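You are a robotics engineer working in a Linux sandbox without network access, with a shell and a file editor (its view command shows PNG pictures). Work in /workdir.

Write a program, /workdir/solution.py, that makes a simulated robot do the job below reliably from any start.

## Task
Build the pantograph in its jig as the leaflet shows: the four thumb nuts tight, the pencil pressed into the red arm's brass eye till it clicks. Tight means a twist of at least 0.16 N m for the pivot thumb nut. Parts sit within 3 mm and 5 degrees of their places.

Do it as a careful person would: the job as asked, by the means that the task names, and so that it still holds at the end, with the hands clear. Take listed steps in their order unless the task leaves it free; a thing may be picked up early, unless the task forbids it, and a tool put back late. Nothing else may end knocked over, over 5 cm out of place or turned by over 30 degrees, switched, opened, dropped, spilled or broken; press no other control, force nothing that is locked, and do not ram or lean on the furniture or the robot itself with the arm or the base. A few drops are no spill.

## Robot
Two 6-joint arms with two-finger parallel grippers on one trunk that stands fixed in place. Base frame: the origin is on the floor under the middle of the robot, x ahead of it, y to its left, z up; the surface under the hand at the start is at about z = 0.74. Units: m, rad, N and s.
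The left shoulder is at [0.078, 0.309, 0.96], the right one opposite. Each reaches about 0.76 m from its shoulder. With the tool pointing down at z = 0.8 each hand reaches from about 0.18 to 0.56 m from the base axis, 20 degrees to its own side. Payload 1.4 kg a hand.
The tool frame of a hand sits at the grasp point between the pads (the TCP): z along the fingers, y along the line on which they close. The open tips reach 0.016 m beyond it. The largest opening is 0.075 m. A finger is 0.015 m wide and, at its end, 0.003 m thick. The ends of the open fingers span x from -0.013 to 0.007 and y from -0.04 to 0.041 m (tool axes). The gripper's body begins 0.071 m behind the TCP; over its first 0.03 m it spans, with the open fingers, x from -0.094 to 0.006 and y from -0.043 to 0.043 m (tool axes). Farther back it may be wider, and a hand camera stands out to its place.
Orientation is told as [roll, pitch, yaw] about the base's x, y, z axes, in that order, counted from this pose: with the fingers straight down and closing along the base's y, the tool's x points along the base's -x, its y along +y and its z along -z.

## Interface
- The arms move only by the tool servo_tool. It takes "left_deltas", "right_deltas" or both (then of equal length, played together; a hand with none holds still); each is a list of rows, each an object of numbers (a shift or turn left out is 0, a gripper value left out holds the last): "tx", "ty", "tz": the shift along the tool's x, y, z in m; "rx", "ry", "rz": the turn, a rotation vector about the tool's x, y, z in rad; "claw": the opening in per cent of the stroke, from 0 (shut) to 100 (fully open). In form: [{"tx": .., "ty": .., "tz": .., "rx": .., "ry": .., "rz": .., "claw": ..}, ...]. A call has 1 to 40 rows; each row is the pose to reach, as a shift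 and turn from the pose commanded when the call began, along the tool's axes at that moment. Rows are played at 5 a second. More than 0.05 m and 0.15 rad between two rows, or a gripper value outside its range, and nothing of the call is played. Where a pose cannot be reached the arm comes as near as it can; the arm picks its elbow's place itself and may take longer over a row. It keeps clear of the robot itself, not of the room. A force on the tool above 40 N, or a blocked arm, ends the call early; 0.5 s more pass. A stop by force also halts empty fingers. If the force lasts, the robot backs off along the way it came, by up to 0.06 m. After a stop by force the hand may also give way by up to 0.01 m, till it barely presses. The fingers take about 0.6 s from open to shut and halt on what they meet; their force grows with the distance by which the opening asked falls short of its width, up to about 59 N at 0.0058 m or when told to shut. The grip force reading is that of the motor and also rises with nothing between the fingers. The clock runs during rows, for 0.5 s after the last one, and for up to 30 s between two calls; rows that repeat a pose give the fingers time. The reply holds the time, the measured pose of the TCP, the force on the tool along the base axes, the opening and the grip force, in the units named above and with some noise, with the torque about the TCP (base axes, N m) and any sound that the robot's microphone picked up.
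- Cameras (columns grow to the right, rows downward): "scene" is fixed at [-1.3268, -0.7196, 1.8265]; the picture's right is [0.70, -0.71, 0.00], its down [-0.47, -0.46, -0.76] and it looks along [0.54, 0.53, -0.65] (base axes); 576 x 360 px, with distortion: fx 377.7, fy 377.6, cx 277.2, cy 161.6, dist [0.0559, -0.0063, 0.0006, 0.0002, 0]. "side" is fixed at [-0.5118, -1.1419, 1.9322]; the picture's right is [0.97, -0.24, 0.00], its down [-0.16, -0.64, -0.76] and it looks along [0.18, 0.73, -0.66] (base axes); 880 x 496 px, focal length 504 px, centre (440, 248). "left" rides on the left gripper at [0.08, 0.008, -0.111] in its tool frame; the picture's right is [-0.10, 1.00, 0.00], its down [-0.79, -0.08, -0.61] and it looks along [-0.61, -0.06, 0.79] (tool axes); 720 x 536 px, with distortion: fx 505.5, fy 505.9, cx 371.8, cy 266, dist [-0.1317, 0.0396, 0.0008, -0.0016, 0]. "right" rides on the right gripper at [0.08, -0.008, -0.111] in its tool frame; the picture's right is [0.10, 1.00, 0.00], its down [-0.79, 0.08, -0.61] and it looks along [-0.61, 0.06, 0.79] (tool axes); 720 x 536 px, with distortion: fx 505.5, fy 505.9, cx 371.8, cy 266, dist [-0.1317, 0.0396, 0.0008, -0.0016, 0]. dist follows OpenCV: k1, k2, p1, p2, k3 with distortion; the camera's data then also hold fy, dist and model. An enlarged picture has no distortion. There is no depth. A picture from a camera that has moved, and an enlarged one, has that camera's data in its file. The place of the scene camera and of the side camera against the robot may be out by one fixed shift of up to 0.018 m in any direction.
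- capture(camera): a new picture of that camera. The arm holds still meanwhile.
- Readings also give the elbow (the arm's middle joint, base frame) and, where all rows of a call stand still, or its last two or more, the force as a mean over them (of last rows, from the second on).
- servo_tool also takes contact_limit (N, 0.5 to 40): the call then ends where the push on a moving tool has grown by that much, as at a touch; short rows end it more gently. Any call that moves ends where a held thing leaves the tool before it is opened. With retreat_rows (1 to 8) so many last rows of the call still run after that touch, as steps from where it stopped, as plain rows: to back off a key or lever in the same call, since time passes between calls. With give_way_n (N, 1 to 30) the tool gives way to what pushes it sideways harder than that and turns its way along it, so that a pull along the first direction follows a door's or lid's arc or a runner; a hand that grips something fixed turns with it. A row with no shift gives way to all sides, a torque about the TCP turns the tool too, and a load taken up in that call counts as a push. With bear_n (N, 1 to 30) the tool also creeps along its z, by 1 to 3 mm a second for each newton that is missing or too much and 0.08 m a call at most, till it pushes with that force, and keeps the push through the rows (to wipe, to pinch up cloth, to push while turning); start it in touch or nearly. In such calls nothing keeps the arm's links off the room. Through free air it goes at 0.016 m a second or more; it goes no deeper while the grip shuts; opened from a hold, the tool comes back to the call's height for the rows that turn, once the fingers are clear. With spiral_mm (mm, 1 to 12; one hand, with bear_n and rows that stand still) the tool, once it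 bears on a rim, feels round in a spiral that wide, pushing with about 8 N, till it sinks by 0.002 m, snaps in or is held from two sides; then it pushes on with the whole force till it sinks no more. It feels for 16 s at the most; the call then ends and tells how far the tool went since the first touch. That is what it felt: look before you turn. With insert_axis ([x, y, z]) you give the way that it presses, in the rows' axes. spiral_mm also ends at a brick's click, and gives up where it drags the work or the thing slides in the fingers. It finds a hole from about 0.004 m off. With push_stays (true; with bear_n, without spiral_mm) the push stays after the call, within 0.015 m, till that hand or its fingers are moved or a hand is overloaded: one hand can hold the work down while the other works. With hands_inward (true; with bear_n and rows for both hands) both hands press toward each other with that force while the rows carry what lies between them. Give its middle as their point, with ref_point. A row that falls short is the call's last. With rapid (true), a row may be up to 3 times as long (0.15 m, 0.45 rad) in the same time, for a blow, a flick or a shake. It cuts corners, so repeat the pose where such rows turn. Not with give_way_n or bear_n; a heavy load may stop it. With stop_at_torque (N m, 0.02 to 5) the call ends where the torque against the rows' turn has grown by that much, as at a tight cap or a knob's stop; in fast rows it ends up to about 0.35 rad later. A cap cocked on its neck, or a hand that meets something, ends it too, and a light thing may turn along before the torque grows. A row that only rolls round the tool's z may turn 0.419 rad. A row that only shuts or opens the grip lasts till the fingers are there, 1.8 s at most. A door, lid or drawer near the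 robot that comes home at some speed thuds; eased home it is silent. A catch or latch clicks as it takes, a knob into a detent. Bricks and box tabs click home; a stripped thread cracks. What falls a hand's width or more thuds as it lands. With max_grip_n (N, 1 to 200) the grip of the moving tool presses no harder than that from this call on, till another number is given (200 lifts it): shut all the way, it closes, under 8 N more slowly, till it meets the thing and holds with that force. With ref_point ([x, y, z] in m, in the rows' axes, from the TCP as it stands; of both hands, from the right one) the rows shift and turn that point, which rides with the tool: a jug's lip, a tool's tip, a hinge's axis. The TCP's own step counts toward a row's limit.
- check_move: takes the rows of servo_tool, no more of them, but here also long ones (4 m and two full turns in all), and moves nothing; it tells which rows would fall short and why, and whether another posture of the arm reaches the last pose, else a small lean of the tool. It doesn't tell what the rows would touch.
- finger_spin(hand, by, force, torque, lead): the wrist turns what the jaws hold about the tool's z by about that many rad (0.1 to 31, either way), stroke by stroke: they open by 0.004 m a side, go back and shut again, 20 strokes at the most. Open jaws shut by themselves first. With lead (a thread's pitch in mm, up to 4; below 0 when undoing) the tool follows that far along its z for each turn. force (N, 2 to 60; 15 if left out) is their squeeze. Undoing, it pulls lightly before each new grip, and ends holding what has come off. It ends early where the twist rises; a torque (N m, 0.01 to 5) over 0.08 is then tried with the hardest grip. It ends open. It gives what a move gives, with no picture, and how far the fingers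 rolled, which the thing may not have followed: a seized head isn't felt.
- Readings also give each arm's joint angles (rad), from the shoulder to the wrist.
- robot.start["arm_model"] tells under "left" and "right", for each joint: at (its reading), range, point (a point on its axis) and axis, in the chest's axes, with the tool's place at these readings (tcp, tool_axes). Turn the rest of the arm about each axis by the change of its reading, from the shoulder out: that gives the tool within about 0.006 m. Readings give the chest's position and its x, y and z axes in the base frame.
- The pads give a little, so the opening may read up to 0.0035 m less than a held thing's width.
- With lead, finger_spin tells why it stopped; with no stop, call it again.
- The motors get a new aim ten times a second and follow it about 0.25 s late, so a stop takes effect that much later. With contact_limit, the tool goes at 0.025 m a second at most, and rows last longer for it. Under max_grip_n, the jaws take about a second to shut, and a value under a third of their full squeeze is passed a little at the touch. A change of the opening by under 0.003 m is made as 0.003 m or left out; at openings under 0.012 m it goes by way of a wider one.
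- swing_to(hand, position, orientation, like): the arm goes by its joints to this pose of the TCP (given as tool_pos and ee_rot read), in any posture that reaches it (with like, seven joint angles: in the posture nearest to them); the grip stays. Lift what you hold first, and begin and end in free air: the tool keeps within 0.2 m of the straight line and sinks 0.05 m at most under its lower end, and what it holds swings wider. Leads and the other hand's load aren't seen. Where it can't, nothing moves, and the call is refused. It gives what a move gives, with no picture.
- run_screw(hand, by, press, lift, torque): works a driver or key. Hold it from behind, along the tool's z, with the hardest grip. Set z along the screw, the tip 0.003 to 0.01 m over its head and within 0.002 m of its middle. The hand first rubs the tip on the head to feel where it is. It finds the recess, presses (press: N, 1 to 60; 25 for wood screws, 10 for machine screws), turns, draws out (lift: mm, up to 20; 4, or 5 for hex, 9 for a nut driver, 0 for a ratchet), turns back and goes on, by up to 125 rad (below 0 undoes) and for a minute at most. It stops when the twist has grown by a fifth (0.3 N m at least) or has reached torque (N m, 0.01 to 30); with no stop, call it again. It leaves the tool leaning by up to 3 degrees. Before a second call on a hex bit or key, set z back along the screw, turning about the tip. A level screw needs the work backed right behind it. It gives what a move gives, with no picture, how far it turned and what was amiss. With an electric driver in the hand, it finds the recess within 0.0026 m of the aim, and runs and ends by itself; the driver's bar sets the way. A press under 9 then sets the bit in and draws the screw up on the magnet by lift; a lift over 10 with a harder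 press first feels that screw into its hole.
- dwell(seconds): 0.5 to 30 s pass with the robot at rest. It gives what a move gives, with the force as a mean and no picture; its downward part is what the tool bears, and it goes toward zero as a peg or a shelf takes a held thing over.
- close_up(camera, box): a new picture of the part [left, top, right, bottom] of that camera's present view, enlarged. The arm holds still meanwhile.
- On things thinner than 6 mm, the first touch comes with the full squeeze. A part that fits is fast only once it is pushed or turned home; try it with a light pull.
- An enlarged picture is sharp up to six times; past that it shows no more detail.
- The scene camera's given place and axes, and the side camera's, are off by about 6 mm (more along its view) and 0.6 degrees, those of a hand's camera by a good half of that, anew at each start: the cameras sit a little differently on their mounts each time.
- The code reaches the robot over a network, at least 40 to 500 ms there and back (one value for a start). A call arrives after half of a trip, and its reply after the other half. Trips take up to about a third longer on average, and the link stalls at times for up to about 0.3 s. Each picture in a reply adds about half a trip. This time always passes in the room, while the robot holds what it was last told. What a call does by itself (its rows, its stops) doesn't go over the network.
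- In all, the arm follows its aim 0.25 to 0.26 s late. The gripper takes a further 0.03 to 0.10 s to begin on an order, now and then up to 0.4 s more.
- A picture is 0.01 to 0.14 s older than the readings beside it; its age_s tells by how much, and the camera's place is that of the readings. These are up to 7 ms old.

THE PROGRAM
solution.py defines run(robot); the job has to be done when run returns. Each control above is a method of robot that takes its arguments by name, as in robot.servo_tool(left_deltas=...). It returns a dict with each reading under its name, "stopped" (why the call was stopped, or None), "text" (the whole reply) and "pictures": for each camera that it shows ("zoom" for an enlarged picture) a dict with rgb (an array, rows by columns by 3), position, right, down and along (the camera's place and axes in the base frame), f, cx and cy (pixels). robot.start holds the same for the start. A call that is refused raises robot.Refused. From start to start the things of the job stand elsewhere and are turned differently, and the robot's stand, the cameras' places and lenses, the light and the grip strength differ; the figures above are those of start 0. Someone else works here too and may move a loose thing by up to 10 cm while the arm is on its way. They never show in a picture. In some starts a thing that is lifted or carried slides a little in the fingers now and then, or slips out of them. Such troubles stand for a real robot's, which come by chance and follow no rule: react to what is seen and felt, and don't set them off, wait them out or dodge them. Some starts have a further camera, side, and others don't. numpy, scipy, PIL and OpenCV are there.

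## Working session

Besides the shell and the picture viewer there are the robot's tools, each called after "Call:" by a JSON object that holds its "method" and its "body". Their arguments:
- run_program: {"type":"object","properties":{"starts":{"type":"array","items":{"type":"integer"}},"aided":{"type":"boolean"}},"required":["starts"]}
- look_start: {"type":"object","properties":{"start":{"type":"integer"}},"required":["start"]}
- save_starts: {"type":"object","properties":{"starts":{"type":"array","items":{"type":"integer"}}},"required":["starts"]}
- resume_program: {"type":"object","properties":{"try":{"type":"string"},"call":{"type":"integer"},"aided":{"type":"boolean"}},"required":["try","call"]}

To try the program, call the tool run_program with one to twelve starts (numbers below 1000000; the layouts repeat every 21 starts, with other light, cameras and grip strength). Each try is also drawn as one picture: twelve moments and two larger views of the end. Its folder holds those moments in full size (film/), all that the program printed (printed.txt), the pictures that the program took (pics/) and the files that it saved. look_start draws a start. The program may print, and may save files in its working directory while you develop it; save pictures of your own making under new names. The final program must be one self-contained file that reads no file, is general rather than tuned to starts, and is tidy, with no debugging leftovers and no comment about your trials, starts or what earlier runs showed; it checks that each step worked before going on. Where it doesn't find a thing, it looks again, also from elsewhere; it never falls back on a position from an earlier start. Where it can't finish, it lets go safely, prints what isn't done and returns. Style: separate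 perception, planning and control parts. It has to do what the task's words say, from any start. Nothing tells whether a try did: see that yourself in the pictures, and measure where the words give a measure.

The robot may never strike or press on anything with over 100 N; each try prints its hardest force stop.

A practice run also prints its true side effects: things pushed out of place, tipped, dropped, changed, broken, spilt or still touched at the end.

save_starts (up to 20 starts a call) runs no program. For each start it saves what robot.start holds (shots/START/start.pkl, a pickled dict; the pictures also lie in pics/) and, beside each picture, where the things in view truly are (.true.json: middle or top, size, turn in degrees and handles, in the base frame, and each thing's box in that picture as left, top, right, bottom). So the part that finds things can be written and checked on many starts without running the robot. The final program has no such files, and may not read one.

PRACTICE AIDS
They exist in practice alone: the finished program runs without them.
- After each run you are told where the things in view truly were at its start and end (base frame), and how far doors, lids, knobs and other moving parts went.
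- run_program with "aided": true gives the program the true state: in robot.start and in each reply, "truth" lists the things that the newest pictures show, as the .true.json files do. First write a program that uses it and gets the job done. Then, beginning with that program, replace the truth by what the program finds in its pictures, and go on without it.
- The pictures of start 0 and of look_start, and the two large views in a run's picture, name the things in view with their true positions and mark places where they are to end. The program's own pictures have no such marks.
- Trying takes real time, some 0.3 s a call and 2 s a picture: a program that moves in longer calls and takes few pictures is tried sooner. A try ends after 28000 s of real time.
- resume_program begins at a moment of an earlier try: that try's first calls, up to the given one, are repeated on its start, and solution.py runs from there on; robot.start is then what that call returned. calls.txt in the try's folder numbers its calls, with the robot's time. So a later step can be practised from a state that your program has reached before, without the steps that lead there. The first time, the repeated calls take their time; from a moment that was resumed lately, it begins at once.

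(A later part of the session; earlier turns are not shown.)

```bash
cd /workdir; cat src/50_scene.py src/60_terrain.py
```

```text
# ----------------------------------------------------------------------------
# Perception: the scene as it is known, kept up to date from the hand cameras
# ----------------------------------------------------------------------------

class Thing:
    def __init__(self, kind, T, score=1.0):
        self.kind, self.pose, self.score = kind, T, score
        self.seat, self.misses = None, 0

    @property
    def shape(self):
        return SHAPES[self.kind]

    @property
    def solids(self):
        return self.shape.at(self.pose)

    @property
    def middle(self):
        return self.solids[0].middle

    def matches(self, finding):
        apart = apply(inv(self.pose), apply(finding.pose, self.shape.solids[0].middle)) - self.shape.solids[0].middle
        return finding.kind == self.kind and norm(apart * ((0.1, 1, 1) if self.kind in BARS else 1)) < 0.016


def pixel_doubt(picture, T, covariance, points):
    """How far, in pixels, the visible points of a body may lie from where they are expected."""
    at = picture.project(apply(T, points))
    J = np.stack([picture.project(apply(T @ from_twist(d * 1e-5), points)) - at for d in np.eye(6)], -1) / 1e-5
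    variance = np.einsum("nak,kl,nal->n", J, covariance, J)[picture.shows(at)]
    return float(np.sqrt(np.percentile(variance, 80))) if len(variance) else 0.0


class Scene:
    GRID = np.stack(np.meshgrid(np.arange(-0.348, 0.65, 0.004), np.arange(-0.748, 0.95, 0.004), -JIG_THICKNESS,
                                indexing="ij"), -1)[:, :, 0]

    def __init__(self):
        self.jig = None
        self.things, self.astray = [], set()
        self.table_colours = {}
        self.seen_table, self.seen_white = np.zeros((2, *self.GRID.shape[:2]), bool)

    def loose(self, *kinds):
        return sorted((thing for thing in self.things if thing.kind in kinds and thing.seat is None),
                      key=lambda thing: -thing.score)

    def seated(self, seat):
        return next((thing for thing in self.things if thing.seat == seat), None)

    def on_board(self, point):
        place = apply(inv(self.jig), point)[:2]
        return bool((BOARD[0, :2] < place).all() and (place < BOARD[2, :2]).all())

    def floor_under(self, point):
        return self.jig[2, 3] if self.on_board(point) else TABLE

    def fixtures(self):
        """The jig, its prop, and the rails under the arms that lie on their rest."""
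        solids = SHAPES["board"].at(self.jig @ pose(BOARD.mean(0))) + SHAPES["prop"].at(self.jig @ PROP)
        for thing in self.loose(*BARS):
            if not self.on_board(thing.middle):
                solids += [SHAPES["rail"].solids[0].at(thing.pose @ pose(X * x)) for x in (-0.045, 0.045)]
        return solids

    def paper(self):
        """The cells of the table that the leaflet covers."""
        covered = self.seen_white & ~self.seen_table & (self.GRID[..., 0] > BOARD[2, 0] + 0.02)
        covered = cv2.morphologyEx(covered.astype(np.uint8), cv2.MORPH_CLOSE, np.ones((15, 15), np.uint8))
        return cv2.morphologyEx(covered * ~self.seen_table, cv2.MORPH_OPEN, np.ones((13, 13), np.uint8)) > 0

    def view(self, arm, data):
        """A picture from where the camera truly is, with the gripper masked."""
        arm.calibration.drift(arm.q)
        picture, tool = Picture(data, arm.calibration.camera(arm.q, arm.slack)), arm.pose
        if arm.held:
            arm.held.pose = tool @ arm.hold
        return picture.without([solid.at(tool) for solid in fingers(arm.opening) + [RAIL]], picture.f[0] / 100)

    def materials(self, arm, picture):
        colour = table_colour(picture) if picture.dist.any() or arm.name not in self.table_colours else None
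        if colour is not None:
            self.table_colours[arm.name] = colour
        return Materials(picture, self.table_colours.get(arm.name, USUAL_TABLE))

    def locate_hand(self, arm, picture):
        """Corrects the arm's calibration, and the picture's pose, by the jig's edges."""
        calibration, found = arm.calibration, None
        edges = jig_edges([thing.seat for thing in self.things])
        if self.jig is None:
            found = detect_jig(picture)
            if found is None:
                return False
            self.jig = pose([*found.pose[:2, 3], TABLE + JIG_THICKNESS], rz(heading(found.pose[:, 0])))
        H = calibration.sensitivity(arm.q, arm.slack, self.jig)
        covariance = calibration.doubt(H) + spread(0.0001, 0.0003)
        reach, guess = 2.5 * pixel_doubt(picture, self.jig, covariance, edges.point), self.jig
        if found or calibration.last_fix is None or reach > picture.f[0] / 12:
            found = found or detect_jig(picture)
            if found is None:
                return False
            reach, guess = 4, found.pose
        hiding = [solid for thing in self.things for solid in thing.solids] + SHAPES["prop"].at(self.jig @ PROP)
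        fit = fit_edges([(picture.without(hiding, picture.f[0] / 120), lambda eye: edges)], guess, covariance,
                        narrowing(max(reach, picture.f[0] / 80)), self.jig)
        if fit.support < 0.6 or fit.count < 25:
            return False
        calibration.learn(H, covariance, to_twist(inv(self.jig) @ fit.pose), fit.information)
        calibration.last_fix = fit
        picture.pose = self.jig @ inv(fit.pose) @ picture.pose
        return True

    def floor_at(self, picture, pixel):
        """The height and the material of what a small thing at a pixel would stand on."""
        point = picture.on_level(pixel, self.jig[2, 3] + 0.004)[0]
        place = apply(inv(self.jig), point)[:2]
        if self.on_board(point):
            return self.jig[2, 3], "wood"
        return TABLE, "table" if (WORK_AREA[0] < place).all() and (place < WORK_AREA[1]).all() else None

    def detect(self, arm, picture, materials, kinds):
        """Finds loose things of some kinds. Large ones come first, as their colours also fit smaller ones."""
        board, prop = self.fixtures()[:2]
        picture, floor_at = picture.without(blockers=[board]), functools.partial(self.floor_at, picture)
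        known = [prop] + [solid for thing in self.things if thing.seat or thing is arm.held for solid in thing.solids]
        found = [finding for kind in BARS if kind in kinds or kind == "anchor arm"
                 for finding in find_bars(picture.without(known[1:]), materials, kind, self.floor_under, kind in self.astray)]
        known += [solid for thing in self.loose(*BARS) for solid in thing.solids]
        for kind in ("post holder", "pencil in stand", "anchor block", "tracer post", "pivot post", "thumb nut", "pencil"):
            if kind in kinds:
                others = [solid for finding in found if finding.kind != "post holder"
                          for solid in SHAPES[finding.kind].at(finding.pose)]
                found += find_compact(picture, materials, kind, floor_at, known + others)
        return [self.sunk(picture, finding) for finding in found]

    def search(self, arm, picture, kinds):
        """Takes in the things of some kinds that a picture shows, and returns them. Drops those that have gone."""
        materials = self.materials(arm, picture)
        found, seen = self.detect(arm, picture, materials, kinds), []
        for thing in self.loose(*kinds):
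            if thing is not arm.held and not any(map(thing.matches, found)) and self.has_gone(thing, picture, materials):
                self.things.remove(thing)
        for finding in found:
            distance = norm(finding.pose[:3, 3] - picture.eye)
            score = finding.score - 0.3 * distance
            if distance > 0.5:
                continue
            known = next((thing for thing in self.things if thing.matches(finding)), None)
            if known is None:
                known = Thing(finding.kind, finding.pose, score)
                self.things.append(known)
            if known.seat is None and known is not arm.held and score > known.score - 0.03:
                known.pose, known.score = finding.pose, score
                seen.append(known)
        pixels = picture.project(apply(self.jig, self.GRID))
        shown = picture.shows(pixels)
        self.seen_table |= shown & (picture.sample(materials["table"], pixels) > 0.9)
        self.seen_white |= shown & (picture.sample(materials["white"], pixels) > 0.6)
        return seen

    def sunk(self, picture, finding):
        """A post that seems to stand over a socket stands lower, with its foot in it or, if square to it, its block."""
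        if finding.kind not in POSTS or finding.pose[2, 2] < 0.9:
            return finding
        middle = apply(finding.pose, SHAPES[finding.kind].solids[0].middle)
        square_on = abs(wrap(heading((inv(self.jig) @ finding.pose)[:, 0]), np.pi / 2)) < 0.1
        point = picture.on_level(picture.project(middle), middle[2] - (0.016 if square_on else 0.008))[0]
        sockets = apply(self.jig, [SEAT[seat] for seat in POST_SEATS])
        if abs(sockets - point)[:, :2].max(1).min() > 0.007:
            return finding
        return finding._replace(pose=shifted(finding.pose, point - middle))

    def has_gone(self, thing, picture, materials):
        others = [solid for other in self.things if other is not thing for solid in other.solids]
        if picture.without(blockers=others).sees(apply(thing.pose, thing.shape.skin)).mean() < 0.8:
            return False
        reach = int(0.005 * picture.scale(thing.middle))
        return match_outline(picture, materials, thing.shape, thing.pose, reach).cover < 0.3

    def measure(self, picture, materials, thing):
        """Fits a loose thing near where it is known, as this camera sees it. None if it is hidden."""
        others = [solid for other in self.things if other is not thing for solid in other.solids]
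        picture, scale = picture.without(blockers=others + self.fixtures()[:1]), picture.scale(thing.middle)
        if picture.sees(apply(thing.pose, thing.shape.skin)).mean() < (0.1 if thing.kind in BARS else 0.35):
            return None
        if thing.kind in BARS:
            if thing.kind not in self.astray:
                return refine_bar(picture, thing.shape, thing.pose, 0.005, 0.002, 0.01)
            sight = unit(thing.middle - picture.eye)
            return max((refine_bar(picture, thing.shape, shifted(thing.pose, sight * farther), 0.005, 0.004, 0.06)
                        for farther in (0, -0.008, 0.008, -0.016, 0.016)), key=lambda fit: fit.merit)
        match = match_outline(picture, materials, thing.shape, thing.pose, int(0.012 * scale), firmness=2)
        return max((refine(picture, thing.shape, T, 0.002 * scale, 0.04, 0.003, 0.002) for T in (match.pose, thing.pose)),
                   key=lambda fit: fit.merit)

    def doubt(self, thing):
        """A thing that is missed again and again is dropped."""
        thing.score, thing.misses = thing.score - 0.15, thing.misses + 1
        if thing.score < 0.25 and thing in self.things:
            self.things.remove(thing)

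    def behind_work(self, picture, thing):
        """A picture in which the jig and the other parts in it block the view."""
        others = [solid for other in self.things if other is not thing and (other.seat or other.kind in BARS)
                  for solid in other.solids]
        return picture.without(blockers=others + self.fixtures()[:1])

    def measure_seated(self, picture, thing, place):
        """Fits a thing in its place, at the height at which it fits best."""
        picture = self.behind_work(picture, thing)
        scale, fits = picture.scale(place[:3, 3]), []
        for rise in (0, 0.003, 0.006, 0.009, 0.014):
            T = shifted(place, Z * rise)
            slant = 0.01 if thing.kind in BARS else 0.03
            covariance = in_own_axes(T, (0.0007, 0.0007, 0.002), slant, thing.shape.middle)
            fits.append(fit_edges([(picture, thing.shape.edges)], T, covariance,
                                  narrowing(max(0.0025 * scale, 5), 3 * thing.shape.roughness * scale)))
        return max(fits, key=lambda fit: fit.support * min(fit.count, 30))

    def occupant(self, arm, pictures, peg):
        """Fits a peg that sits in its socket, leans in it or is perched on its rim, to views from several sides."""
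        place, scale, fits = peg.pose, pictures[0].scale(peg.middle), []
        mouth = place[:3, 3] * (1, 1, 0) + Z * self.jig[2, 3]
        views = [(self.behind_work(picture, peg), peg.shape.edges) for picture in pictures]
        ways = ((0, 0, 0, 0), (0.003, 0, 0.12, 0), (0.006, 0, 0.3, 0), (0.008, 0.004, 0, 0), (0.008, 0.003, 0, 0.4), (0.008, 0.003, 0, -0.4))
        for (rise, shift, tilt, yaw), out in itertools.product(ways, ring_edges(0, 1, 8).point @ rz(np.pi / 8) @ place[:3, :3].T):
            T = turned(shifted(place, Z * rise + out * shift), np.cross(Z, out) * tilt, mouth) @ pose(R=rz(yaw))
            covariance = in_own_axes(T, 0.002, (0.08, 0.08, 0.25), apply(inv(T), mouth))
            fits.append(fit_edges(views, T, covariance, narrowing(0.003 * scale, 0.0008 * scale)))
        fit = max(fits, key=lambda fit: fit.merit)
        cover = max(match_outline(picture, self.materials(arm, picture), peg.shape, fit.pose, 2).cover for picture in pictures)
        if fit.support < 0.6 or cover < 0.5:
            return None
        peg.pose = fit.pose
        self.things = [thing for thing in self.things if thing.seat or not thing.matches(peg)] + [peg]
        return peg


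def tool_picture(arm, data):
    """A picture in the tool's frame."""
    calibration = arm.calibration
    return Picture(data, calibration.mount @ from_twist(calibration.x[Calibration.CAMERA])).without([RAIL])


def locate_fingers(arm, pictures):
    """Corrects the camera's mount by the fingers' edges in pairs of a picture and the opening."""
    views = [(tool_picture(arm, data), lambda eye, edges=finger_edges(opening): edges) for data, opening in pictures]
    H = np.zeros((6, 36))
    H[:, Calibration.CAMERA] = -adjoint(views[0][0].pose)
    covariance = arm.calibration.doubt(H) + spread(0.0001, 0.0003)
    fit = fit_edges(views, np.eye(4), covariance, (24, 16, 12, 8, 5, 3, 2, 2), noise=0.8)
    if fit.support > 0.6:
        arm.calibration.learn(H, covariance, to_twist(fit.pose), fit.information)
    return fit.support > 0.6


def locate_held(arm, data):
    """Fits the held thing's pose in the tool's frame. It can slide and swing between the pads, and a round one can roll."""
    shape, hold, grasp = arm.held.shape, arm.hold, arm.grasp
    pads = fingers(grasp.width + 0.0008)
    picture = tool_picture(arm, data).without(pads if arm.held.kind in POSTS else (), 4, pads)
    pad = apply(hold, grasp.point)
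    across = hold[:3, 0] if arm.held.kind in BARS else unit(np.cross(Y, pad - picture.eye))
    scale = picture.scale(hold[:3, 3])

    def fit_from(slide, swing, shift, turn):
        covariance = in_own_axes(hold, (shift, 0.0004, shift), (0.008, turn, 0.008), grasp.point)
        covariance[5, 5] += (0.12 * grasp.round * (arm.held.kind in PEGS)) ** 2
        guess = shifted(turned(hold, Y * swing, pad), across * slide)
        return fit_edges([(picture, shape.edges)], guess, covariance, narrowing(0.004 * scale, 3 * shape.roughness * scale), hold)

    def merit(fit):
        return fit.merit * np.exp(-(norm(rotvec(fit.pose[:3, :3] @ hold[:3, :3].T)) / 0.6) ** 2)

    near = fit_from(0, 0, 0.0015, 0.05)
    swings = (0,) if near.support > 0.7 else (0, -0.2, 0.2, -0.4, 0.4)
    far = max((fit_from(slide, swing, 0.004, 0.2) for slide in np.linspace(-0.01, 0.01, 5) for swing in swings), key=merit)
    return far if merit(far) > 1.1 * near.merit and far.support > min(0.78, near.support + 0.22) and far.count > 18 else near

# ----------------------------------------------------------------------------
# Planning: the room that the hand has over the table
# ----------------------------------------------------------------------------

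MARGINS = (0.001, 0.003, 0.006, 0.012, 0.02)


FINGER_SKINS = [skin(solid, spacing) for solid, spacing in zip(FINGER_SOLIDS[1], (0.004, 0.009))]
BODY_SKIN = np.vstack([skin(PALM, 0.013), skin(WRIST, 0.025), skin(CAMERA_BODY, 0.009)])


def hand_points(opening):
    """Points on the fingertips, and on the rest of the hand."""
    tips, roots = (np.vstack([(points + Y * opening / 2) * (1, side, 1) for side in (-1, 1)]) for points in FINGER_SKINS)
    return tips, np.vstack([roots, BODY_SKIN])


class Terrain:
    """The height of all that stands on the table, also widened by each of the margins."""
    CELL = 0.002
    ORIGIN = np.array([-0.35, -0.75])
    SIZE = (500, 850)

    def __init__(self, scene, without=None):
        self.to_jig = inv(scene.jig)
        self.height = np.full(self.SIZE, TABLE, np.float32)
        self.height[:, int((WORK_AREA[1, 1] - self.ORIGIN[1]) / self.CELL):] = TABLE + CLUTTER_HEIGHT
        paper = cv2.resize(scene.paper().astype(np.uint8), self.SIZE[::-1], interpolation=cv2.INTER_NEAREST)
        self.height = np.maximum(self.height, TABLE + np.minimum(cv2.distanceTransform(paper, cv2.DIST_L2, 3) * 0.006, 0.3))
        for solid in scene.fixtures() + [s for thing in scene.things if thing is not without for s in thing.solids]:
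            outline = cv2.convexHull((self.cells(solid.corners)[:, ::-1] * 8).round().astype(np.int32))
            mask = cv2.fillConvexPoly(np.zeros(self.SIZE, np.uint8), outline, 1, shift=3) > 0
            self.height[mask] = np.maximum(self.height[mask], solid.corners[:, 2].max())
        self.widened = np.stack([cv2.dilate(self.height, cv2.getStructuringElement(
            cv2.MORPH_ELLIPSE, (2 * int(margin / self.CELL) + 1,) * 2)).ravel() for margin in MARGINS], 1)

    def cells(self, points):
        return (points @ self.to_jig[:2, :3].T + self.to_jig[:2, 3] - self.ORIGIN) / self.CELL

    def over(self, points):
        """How high points are over the terrain, for each margin."""
        cells = np.clip(self.cells(points) + 0.5, 0, np.subtract(self.SIZE, 1)).astype(int)
        return points[..., 2:] - self.widened[cells[..., 0] * self.SIZE[1] + cells[..., 1]]

    def rested(self, shape, T):
        """T, raised out of what it lies on."""
        points = apply(T, shape.skin)
        sunk = -self.over(points[points[:, 2] < points[:, 2].min() + 0.002])[:, 0]
        return shifted(T, Z * sunk[sunk < 0.006].max(initial=0))

    def crowding(self, tools, opening):
        """The cost of the hand's nearness to things at many poses; infinite where it would touch."""
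        tips, body = hand_points(opening)
        costs = []
        for batch in np.array_split(tools, len(tools) // 200 + 1):
            tip_room, body_room = (self.over(np.einsum("nab,pb->npa", batch[:, :3, :3], points) + batch[:, None, :3, 3]).min(1)
                                   for points in (tips, body))
            costs.append((tip_room[:, :4] < (0.0005, 0.001, 0.0015, 0.002)) @ (1e6, 1.5, 0.6, 0.2)
                         + (body_room[:, 1:] < (0.002, 0.005, 0.008, 0.012)) @ (1e6, 2.0, 0.6, 0.2))
        costs = np.concatenate(costs)
        return np.where(costs < 1e5, costs, np.inf)
```

```bash
cd /workdir; cat src/62_grasps.py src/64_planner.py
```

```text
# ----------------------------------------------------------------------------
# Planning: how each part may be held
# ----------------------------------------------------------------------------

Grasp = namedtuple("Grasp", "tool point width round cost rough", defaults=[False])
TIP_OUTLINE = np.array([(7.3, 12.8), (-7, 15), (-31, -16), (7.5, -16)]) / 1000
WHEEL_DEPTH = 0.005
LEANS = np.radians([-42, -32, -20, -10, 0, 10, 20, 28, 35, 41, 46, 50, 54, 58, 62, 65, 68, 71])


def pad_point(lean, depth):
    """The middle of a leaning pad, at a given height over its lowest corner."""
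    height = TIP_OUTLINE @ (np.sin(lean), np.cos(lean))
    height = height.max() - height - depth
    ends = [a + (b - a) * p / (p - q) for a, b, p, q in zip(TIP_OUTLINE, np.roll(TIP_OUTLINE, 1, 0), height, np.roll(height, 1))
            if p * q < 0]
    tip = TIP_OUTLINE[:2].mean(0)
    x, z = np.mean([tip + (end - tip) * min(1, 0.02 / norm(end - tip)) for end in ends], 0)
    return np.array([x, 0, z])


def grasps_at(point, width, depth, is_round, yaws=(0,), cost=0.0, lying=0):
    """Grasps at a point of a part, for all leans. lying is 1 or -1 for the two ways along a part on its side."""
    point = np.array(point, float)
    found = []
    for yaw, lean in itertools.product(yaws, LEANS):
        R = tool_turn(yaw, lean + lying * np.pi / 2)
        found.append(Grasp(pose(point - R @ pad_point(lean, depth), R), point, width, is_round, cost))
    return found


def pad_tool(point, lean, yaw, depth):
    """The tool's pose with the middle of its pads at a point, and their lowest corner a given depth under it."""
    R = tool_turn(yaw, lean)
    return pose(point - R @ pad_point(lean, depth), R)


def pinches(points, tips):
    """For places of the TCP, how the pads would close on points; all is in the tool's axes.

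    Tells the middle and the width of what they catch, and how far off they may be and still find it about as wide.
    """
    planes = ConvexHull(TIP_OUTLINE).equations
    outside = (points[:, ::2] @ planes[:, :2].T + planes[:, 2] - (tips[:, ::2] @ planes[:, :2].T)[:, None]).max(2)
    widest, *cores = (np.array([np.where(outside < edge, side * points[:, 1], -9).max(1) for side in (1, -1)])
                      for edge in (0.002, -0.002, -0.003, -0.004, -0.005))
    leeway = sum((core > -9).all(0) & (widest - core < 0.003).all(0) for core in cores)
    return (widest[0] - widest[1]) / 2, widest.sum(0), leeway


@functools.cache
def grasps_of(kind):
    quarter = np.arange(6) * np.pi / 12
    if kind in POSTS:
        return (grasps_at(Z * 0.045, 0.006, 0.009, True, quarter, 0.6) + grasps_at(Z * 0.026, 0.018, 0.005, False)
                + sum((grasps_at(Z * 0.046, 0.006, 0.006, True, cost=2, lying=way)
                       + grasps_at(Z * 0.025, 0.018, 0.005, False, cost=0.2, lying=way)
                       + grasps_at(Z * 0.019, 0.018, 0.005, False, lying=way) for way in (-1, 1)), []))
    if kind == "anchor block":
        return (grasps_at(Z * 0.04, 0.006, 0.007, True, quarter, 1) + grasps_at(Z * 0.026, 0.032, 0.005, False)
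                + sum((grasps_at(Z * 0.039, 0.006, 0.006, True, cost=2, lying=way)
                       + grasps_at(Z * 0.025, 0.032, 0.005, False, lying=way) for way in (-1, 1)), []))
    if kind == "thumb nut":
        return grasps_at(Z * WHEEL, NUT_WIDTH, WHEEL_DEPTH, True)
    if kind in BARS:
        # The camera should look steeply down on one hole, a little behind the fingers.
        offsets = {-0.028: 0, -0.04: 0.4, 0.02: 4} if kind == "link arm" else {0.03: 0, 0.042: 0.2, -0.098: 2.5, -0.035: 4}
        return sum((grasps_at((way * x, 0, z), 0.018, depth, False, (np.arccos(way),), cost + shallow)
                    for way in (1, -1) for x, cost in offsets.items()
                    for z, depth, shallow in ((0.003, 0.006, 0), (0.004, 0.003, 1.5))), [])
    return (grasps_at(Z * 0.072, 0.008, 0.008, True)
            + sum((grasps_at(Z * 0.066, 0.008, 0.004, True, cost=0.5, lying=way)
                   + grasps_at(Z * 0.047, 0.016, 0.005, True, lying=way) for way in (-1, 1)), []))


@functools.cache
def symmetries_of(kind):
    """The turns about its own axis that leave a part as it is."""
    count = 1 if kind in BARS else 4 if kind in PEGS else 24
    return np.array([pose(R=rz(2 * np.pi * k / count)) for k in range(count)])


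def nearest_alike(kind, T, other):
    """Of the poses in which a part looks as at T, the nearest to another."""
    alike = T @ symmetries_of(kind)
    return alike[np.einsum("nab,ab->n", alike[:, :3, :3], other[:3, :3]).argmax()]

# ----------------------------------------------------------------------------
# Planning: which hand takes a part, how, and by which way
# ----------------------------------------------------------------------------

Move = namedtuple("Move", "cost strain arm grasp goal final")
Strokes = namedtuple("Strokes", "cost arm lean first last")
Press = namedtuple("Press", "cost arm tool tip")
Drag = namedtuple("Drag", "press tools")
HOVER = 0.045
CRUISE = TABLE + 0.095
FINGER_ROOM = 0.012
NUT_OPENING = NUT_WIDTH + 0.02
PRESS_DEPTH = 0.001
AWKWARD = 9


def cheapest(options):
    return min((option for option in options if np.isfinite(option.cost)), key=lambda option: option.cost, default=None)


def posture_cost(arm, tools):
    """How awkward tool poses are for an arm: more where it has had trouble, and infinite out of its reach."""
    q = arm.calibration.motors(tools)
    room = joint_room(q)
    lean = np.arccos(np.clip(-tools[:, 2, 2], -1, 1))
    cost = 0.8 * lean ** 2 + 0.15 * q[:, 5] ** 2 + 2 * np.clip(1 - room / 0.12, 0, 1) + np.clip(1.2 - q[:, 2], 0, 1) ** 2 * 2
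    cost[room <= 0] = np.inf
    for T in arm.troubles:
        alike = np.einsum("nab,ab->n", tools[:, :3, :3], T[:3, :3]) > 1 + 2 * np.cos(0.3)
        cost += 2 * (alike & (np.linalg.norm(tools[:, :3, 3] - T[:3, 3], axis=1) < 0.06))
    rearmost = (tools[:, 0, :3] @ HAND_OUTLINE.T).min(1) + tools[:, 0, 3] - arm.chain.shoulder[0]
    for k in np.flatnonzero((room > 0) & (rearmost < 0.18)):
        gap = arm.chain.body_room(q[k])
        cost[k] += np.interp(gap, (0.012, 0.035), (3, 0)) if gap > 0.012 else np.inf
    return cost


def hand_costs(arm, terrain, tools, opening):
    costs = posture_cost(arm, tools)
    reached = np.isfinite(costs)
    if reached.any():
        costs[reached] += terrain.crowding(tools[reached], opening)
    return costs


def sight_cost(tool):
    """The camera measures an upright post in the fingers well only from its side, which it sees as the hand leans."""
    return np.interp(-tool[2, 0], (-0.4, -0.15, 0, 0.35), (10, 4, 1.5, 0))


def holding_costs(arm, terrain, kind, poses):
    """The cost of each grasp on a part at each pose, at its best symmetry, and that symmetry."""
    grasps, symmetries = grasps_of(kind), symmetries_of(kind)
    tools = np.array(poses)[:, None, None] @ symmetries @ np.array([grasp.tool for grasp in grasps])[:, None]
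    costs = np.full(tools.shape[:3], np.inf)
    fit = (abs(tools[..., 2, 1]) < 0.2) & (tools[..., 2, 2] < -0.3)
    raised = tools[fit].copy()
    raised[:, 2, 3] += HOVER
    costs[fit] = posture_cost(arm, tools[fit]) + 0.3 * posture_cost(arm, raised)
    widths = np.array([grasp.width for grasp in grasps])[:, None]
    for width in np.unique(widths):
        chosen = np.isfinite(costs) & (widths == width)
        if chosen.any():
            costs[chosen] += terrain.crowding(tools[chosen], width + FINGER_ROOM)
    return costs.min(2), costs.argmin(2)


def relay_poses(scene, terrain, kind, attitude=None):
    """Places on the jig, or on the arms that lie in it, where a part can be put down to be taken anew."""
    shape, poses = SHAPES[kind], []
    if kind in BARS:
        turns, spots = [rz(np.pi + a) for a in np.radians([-40, -20, 0, 12, 24, 36])], (0.07, 0.107, 0.14)
        spots = itertools.product(spots, np.arange(-0.12, 0.121, 0.015))
    else:
        if attitude is None and kind in POSTS + ("pencil",):
            attitude = ry(np.pi / 2)
        turns = [np.eye(3)] if attitude is None else [rz(a) @ attitude for a in np.arange(12) * np.pi / 6]
        spots = itertools.product((0.025, 0.107, 0.19), (-0.15, -0.075, 0, 0.075, 0.15))
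    for (x, y), R in itertools.product(spots, turns):
        T = scene.jig @ pose(np.array([x, y, 0]) - R @ shape.middle * (1, 1, 0), R)
        points = apply(T, shape.skin)
        points[:, 2] -= points[:, 2].min()
        rise = -terrain.over(points * (1, 1, 0))
        floor = rise[:, 3].max()
        bearing = points[rise[:, 0] > floor - 0.0015]
        if kind in BARS:
            along = (bearing - apply(T, shape.middle)) @ T[:3, 0]
            steady = len(along) and min(along.max(), -along.min()) > 0.035 and floor < TABLE + SHOULDER + ARM_THICKNESS + 0.002
        else:
            sockets = np.linalg.norm(points[:, None, :2] - apply(scene.jig, list(SEAT.values()))[:, :2], axis=2)
            steady = len(bearing) == len(points) and sockets.min() > 0.025 and floor < scene.jig[2, 3] + 0.002
        if steady:
            poses.append(shifted(T, Z * (floor - apply(T, shape.corners)[:, 2].min())))
    return poses


def plan_move(scene, arms, thing, goal):
    """The first move of the cheapest way to bring a thing to its goal, with up to two relays, or None.

    The pencil is better put in by the right hand, as the left one can then hold the frame down.
    """
    terrain, kind = Terrain(scene, thing), thing.kind.removesuffix(" in stand")
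    grasps, symmetries = grasps_of(kind), symmetries_of(kind)
    base = np.array([2 + grasp.cost for grasp in grasps])
    for relays in (False, True):
        poses = [terrain.rested(thing.shape, thing.pose), goal] + (relay_poses(scene, terrain, kind) if relays else [])
        costs, turns = map(np.array, zip(*(holding_costs(arm, terrain, kind, poses) for arm in arms)))
        if kind in POSTS:
            costs[:, 1] += [sight_cost(goal @ grasp.tool) for grasp in grasps]
        if kind == "pencil":
            costs[:, 1] += [[4 * (arm.name == "left")] for arm in arms]
        left = np.where(np.arange(len(poses)) == 1, 0, np.inf)
        for _ in range(2):
            onward = (costs + left[:, None]).min(1)
            left = np.minimum(left, (costs + onward[:, None] + base + 1).min((0, 2)))
            left[0] = np.inf
        total = costs[:, :1] + costs + left[:, None] + base
        a, p, g = np.unravel_index(total.argmin(), total.shape)
        if total[a, p, g] < (np.inf if relays else 8):
            first, second = symmetries[turns[a, 0, g]], symmetries[turns[a, p, g]]
            grasp = grasps[g]._replace(tool=first @ grasps[g].tool, point=apply(first, grasps[g].point))
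            return Move(total[a, p, g], costs[a, 0, g], arms[a], grasp, poses[p] @ second @ inv(first), p == 1)
        if np.isinf(costs[:, 0]).all():
            break
    return None


def plan_set_down(scene, arm):
    """Where the held thing is best put down just as it is held, or None."""
    terrain = Terrain(scene, arm.held)
    poses = relay_poses(scene, terrain, arm.held.kind, arm.load[:3, :3])
    costs = hand_costs(arm, terrain, np.array(poses) @ inv(arm.hold), arm.grasp.width + FINGER_ROOM) if poses else [np.inf]
    return poses[np.argmin(costs)] if np.isfinite(min(costs)) else None


def plan_pinch(scene, arms, thing):
    """A rough pinch of any part of a thing that is hard to grasp, to bring it onto the jig, or None."""
    terrain, options = Terrain(scene, thing), []
    start = terrain.rested(thing.shape, thing.pose)
    for arm, yaw, lean, spin in itertools.product(arms, np.linspace(-0.9, 0.9, 13), np.radians([20, 35, *range(44, 72, 3)]),
                                                  (0, -0.4, 0.4, -0.75, 0.75)):
        R = tool_turn(heading(thing.middle - arm.chain.shoulder) + yaw, lean) @ rz(spin)
        points = apply(start, thing.shape.fine_skin) @ R
        tips = np.unique(np.round(points * (1, 0, 1) / 0.002), axis=0) * 0.002 + (0, points[:, 1].mean(), -0.011)
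        tools = np.tile(pose(R=R), (len(tips), 1, 1))
        tools[:, :3, 3] = tips @ R.T
        reached = joint_room(arm.calibration.motors(tools)) > 0
        if not reached.any():
            continue
        tips, tools = tips[reached], tools[reached]
        tips[:, 1], widths, leeway = pinches(points, tips)
        tools[:, :3, 3] = tips @ R.T
        widths = np.ceil(widths / 0.004) * 0.004
        for width in np.unique(widths[(leeway > 0) & (widths < STROKE - FINGER_ROOM)]):
            chosen = (leeway > 0) & (widths == width)
            costs = hand_costs(arm, terrain, tools[chosen], width + FINGER_ROOM) + 6 / leeway[chosen] + 3 * abs(spin) + 20 * width
            tool = inv(start) @ tools[chosen][costs.argmin()]
            grasp = Grasp(tool, apply(tool, Z * 0.011), width, False, 0, True)
            options.append(Move(AWKWARD + costs.min(), costs.min(), arm, grasp, None, False))
    return cheapest(options)


def plan_touch(arms, terrain, thing):
    """How the ends of the shut fingers are best laid on top of a thing at the edge of the reach, or None."""
    points = apply(thing.pose, thing.shape.fine_skin)
    top = points[points[:, 2] > points[:, 2].max() - 0.001].mean(0)
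    ends = np.array([point for point in hand_points(0)[0] if point[2] > 0.008])
    options = []
    for arm, yaw, lean, spin in itertools.product(arms, (0, -0.15, 0.15), np.radians(np.arange(30, 81, 2)), (0, -1.57, 1.57)):
        outward = heading(top - arm.chain.shoulder)
        R = tool_turn(outward + yaw, lean) @ rz(spin)
        tip = np.average(ends, 0, np.exp(-ends @ R[2] / 0.0015))
        past = np.array([0.005, 0.002, 0, -0.002, -0.004])
        tools = np.array([pose(top + level(outward) * distance - R @ tip, R) for distance in past])
        costs = hand_costs(arm, terrain, tools, 0) - 500 * past
        options.append(Press(costs.min(), arm, tools[costs.argmin()], tip))
    return cheapest(options)


def plan_drag(scene, arms, thing):
    """How a thing that is too far away to be grasped is drawn nearer by the fingertips, or None."""
    terrain = Terrain(scene, thing)
    press = plan_touch(arms, terrain, thing)
    if press is None:
        return None
    shoulder, points, ways = press.arm.chain.shoulder, apply(thing.pose, thing.shape.skin), []
    floor = terrain.over(points * (1, 1, 0))[:, 0].max()
    for direction in heading(shoulder - thing.middle) + np.radians(np.arange(-85, 86, 5)):
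        tools = [press.tool]
        for length in np.arange(0.01, 0.165, 0.01):
            shift = level(direction) * length
            turn = wrap(heading(thing.middle + shift - shoulder) - heading(thing.middle - shoulder))
            tools = tools + [shifted(turned(press.tool, Z * turn, thing.middle), shift)]
            if (terrain.over((points + shift) * (1, 1, 0))[:, 1].min() < floor - 0.004
                    or np.isinf(hand_costs(press.arm, terrain, tools[-1][None], 0)[0])):
                break
            ways.append((shifted(thing.pose, shift), length, tools))
    if not ways:
        return None
    ends, lengths, routes = zip(*ways)
    holding = holding_costs(press.arm, terrain, thing.kind.removesuffix(" in stand"), ends)[0].min(1)
    distance = np.linalg.norm(np.array(ends)[:, :2, 3] - shoulder[:2], axis=1)
    return Drag(press, routes[np.argmin(np.minimum(holding + 20 * np.array(lengths), 30 * distance + 2 * np.array(lengths)))])


def can_hold(arm, terrain, T):
    """Whether the hand has room and reach to hold its load at T, give or take a little."""
    return np.isfinite(hand_costs(arm, terrain, (shifted(T, Z * 0.003) @ inv(arm.hold))[None], arm.opening)[0])


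def plan_press(scene, arms, point):
    """How the shut fingertips are best set on a point, or None."""
    terrain, options = Terrain(scene), []
    for arm in arms:
        tools = np.array([pad_tool(point + Z * 0.004, lean, heading(point - arm.chain.shoulder) + yaw, PRESS_DEPTH)
                          for yaw in np.linspace(-1.2, 1.2, 9) for lean in LEANS[3:13]])
        costs = hand_costs(arm, terrain, tools, 0) + arm.parked
        tool = shifted(tools[costs.argmin()], -Z * 0.004)
        options.append(Press(costs.min(), arm, tool, apply(inv(tool), point)))
    return cheapest(options)


def plan_strokes(scene, arms, nut, middle):
    """The arm, the lean and the yaws between which a nut on its stud is best turned, or None."""
    terrain, yaws, options = Terrain(scene, nut), np.arange(2.6, -2.6, -0.05), []
    for arm, lean in itertools.product(arms, LEANS[LEANS > -0.2]):
        tools = np.array([pad_tool(middle, lean, yaw, WHEEL_DEPTH) for yaw in yaws])
        costs = hand_costs(arm, terrain, tools, NUT_OPENING)
        for count in (4, 6, 8, 10, 13, 16, 20, 25, 30, 36, 44, 52, 60):
            windows = np.lib.stride_tricks.sliding_window_view(costs, count + 1)
            totals = 0.5 * (windows.max(1) + windows.mean(1)) + 90 / count
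            best = totals.argmin()
            options.append(Strokes(totals[best], arm, lean, yaws[best], yaws[best + count]))
    return cheapest(options)


def transit(arm, terrain, goal, opening):
    """A route to the goal's joint angles on which the hand and its load pass over everything."""
    points = np.vstack(hand_points(opening) + ((apply(arm.hold, arm.held.shape.skin),) if arm.held else ()))
    speed = arm.chain.jacobian((arm.q + goal) / 2) @ (goal - arm.q)
    count = int(max(norm(speed[:3]) / 0.03, norm(speed[3:]) / 0.1, abs(goal - arm.q).max() / 0.12)) + 1
    route = np.linspace(arm.q, goal, count + 1)
    tools = np.array([arm.calibration.tool(q, 0) for q in route])
    room = np.array([terrain.over(apply(T, points))[:, -1].min() for T in tools])
    if count > 1:
        lowest = np.array([apply(T, points)[:, 2].min() for T in tools])
        under_way = np.linalg.norm(tools[:, None, :2, 3] - tools[[0, -1], :2, 3], axis=2).min(1) > 0.05
        lift = np.clip(np.maximum(0.025 - room, (CRUISE - lowest) * under_way), 0, 0.3)
        lift = np.max(lift[:, None] - 0.015 * abs(np.arange(count + 1) - np.arange(count + 1)[:, None]), 0)
        route = [q if rise <= 0 else np.clip(arm.motors(shifted(T, Z * rise)), *JOINT_RANGE.T)
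                 for q, T, rise in zip(route, tools, lift)]
    return list(route) + [goal]


def view_pose(arm, terrain, point, distance, yaws=None, steepness=(0, 1)):
    """Joint angles from which the hand's camera looks down on a point, or None.

    It stays farther off where it has to, or where the sine of its line of sight would leave the range of steepness.
    """
    mount = arm.calibration.mount
    sight = unit(mount[:3, :3] @ (0, -0.2, 1))
    yaws = heading(point - arm.chain.shoulder) + np.linspace(-1.2, 1.2, 9) if yaws is None else yaws
    turns = [tool_turn(yaw, lean) for yaw in yaws for lean in np.linspace(-0.3, 1, 14)]
    steps = (0, 0.04, 0.08, 0.12, 0.16, 0.2)
    tools = np.array([pose(point - R @ (mount[:3, 3] + sight * (distance + farther)), R) for farther in steps for R in turns])
    fall = -tools[:, 2, :3] @ sight
    costs = 40 * np.repeat(steps, len(turns)) - 1.5 * fall + 40 * abs(fall - np.clip(fall, *steepness))
    if terrain:
        costs += hand_costs(arm, terrain, tools, STROKE)
    else:
        costs += np.where(tools[:, 2, 3] > TABLE + 0.16, posture_cost(arm, tools), np.inf)
    return arm.calibration.motors(tools[costs.argmin()]) if np.isfinite(costs.min()) else None
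```

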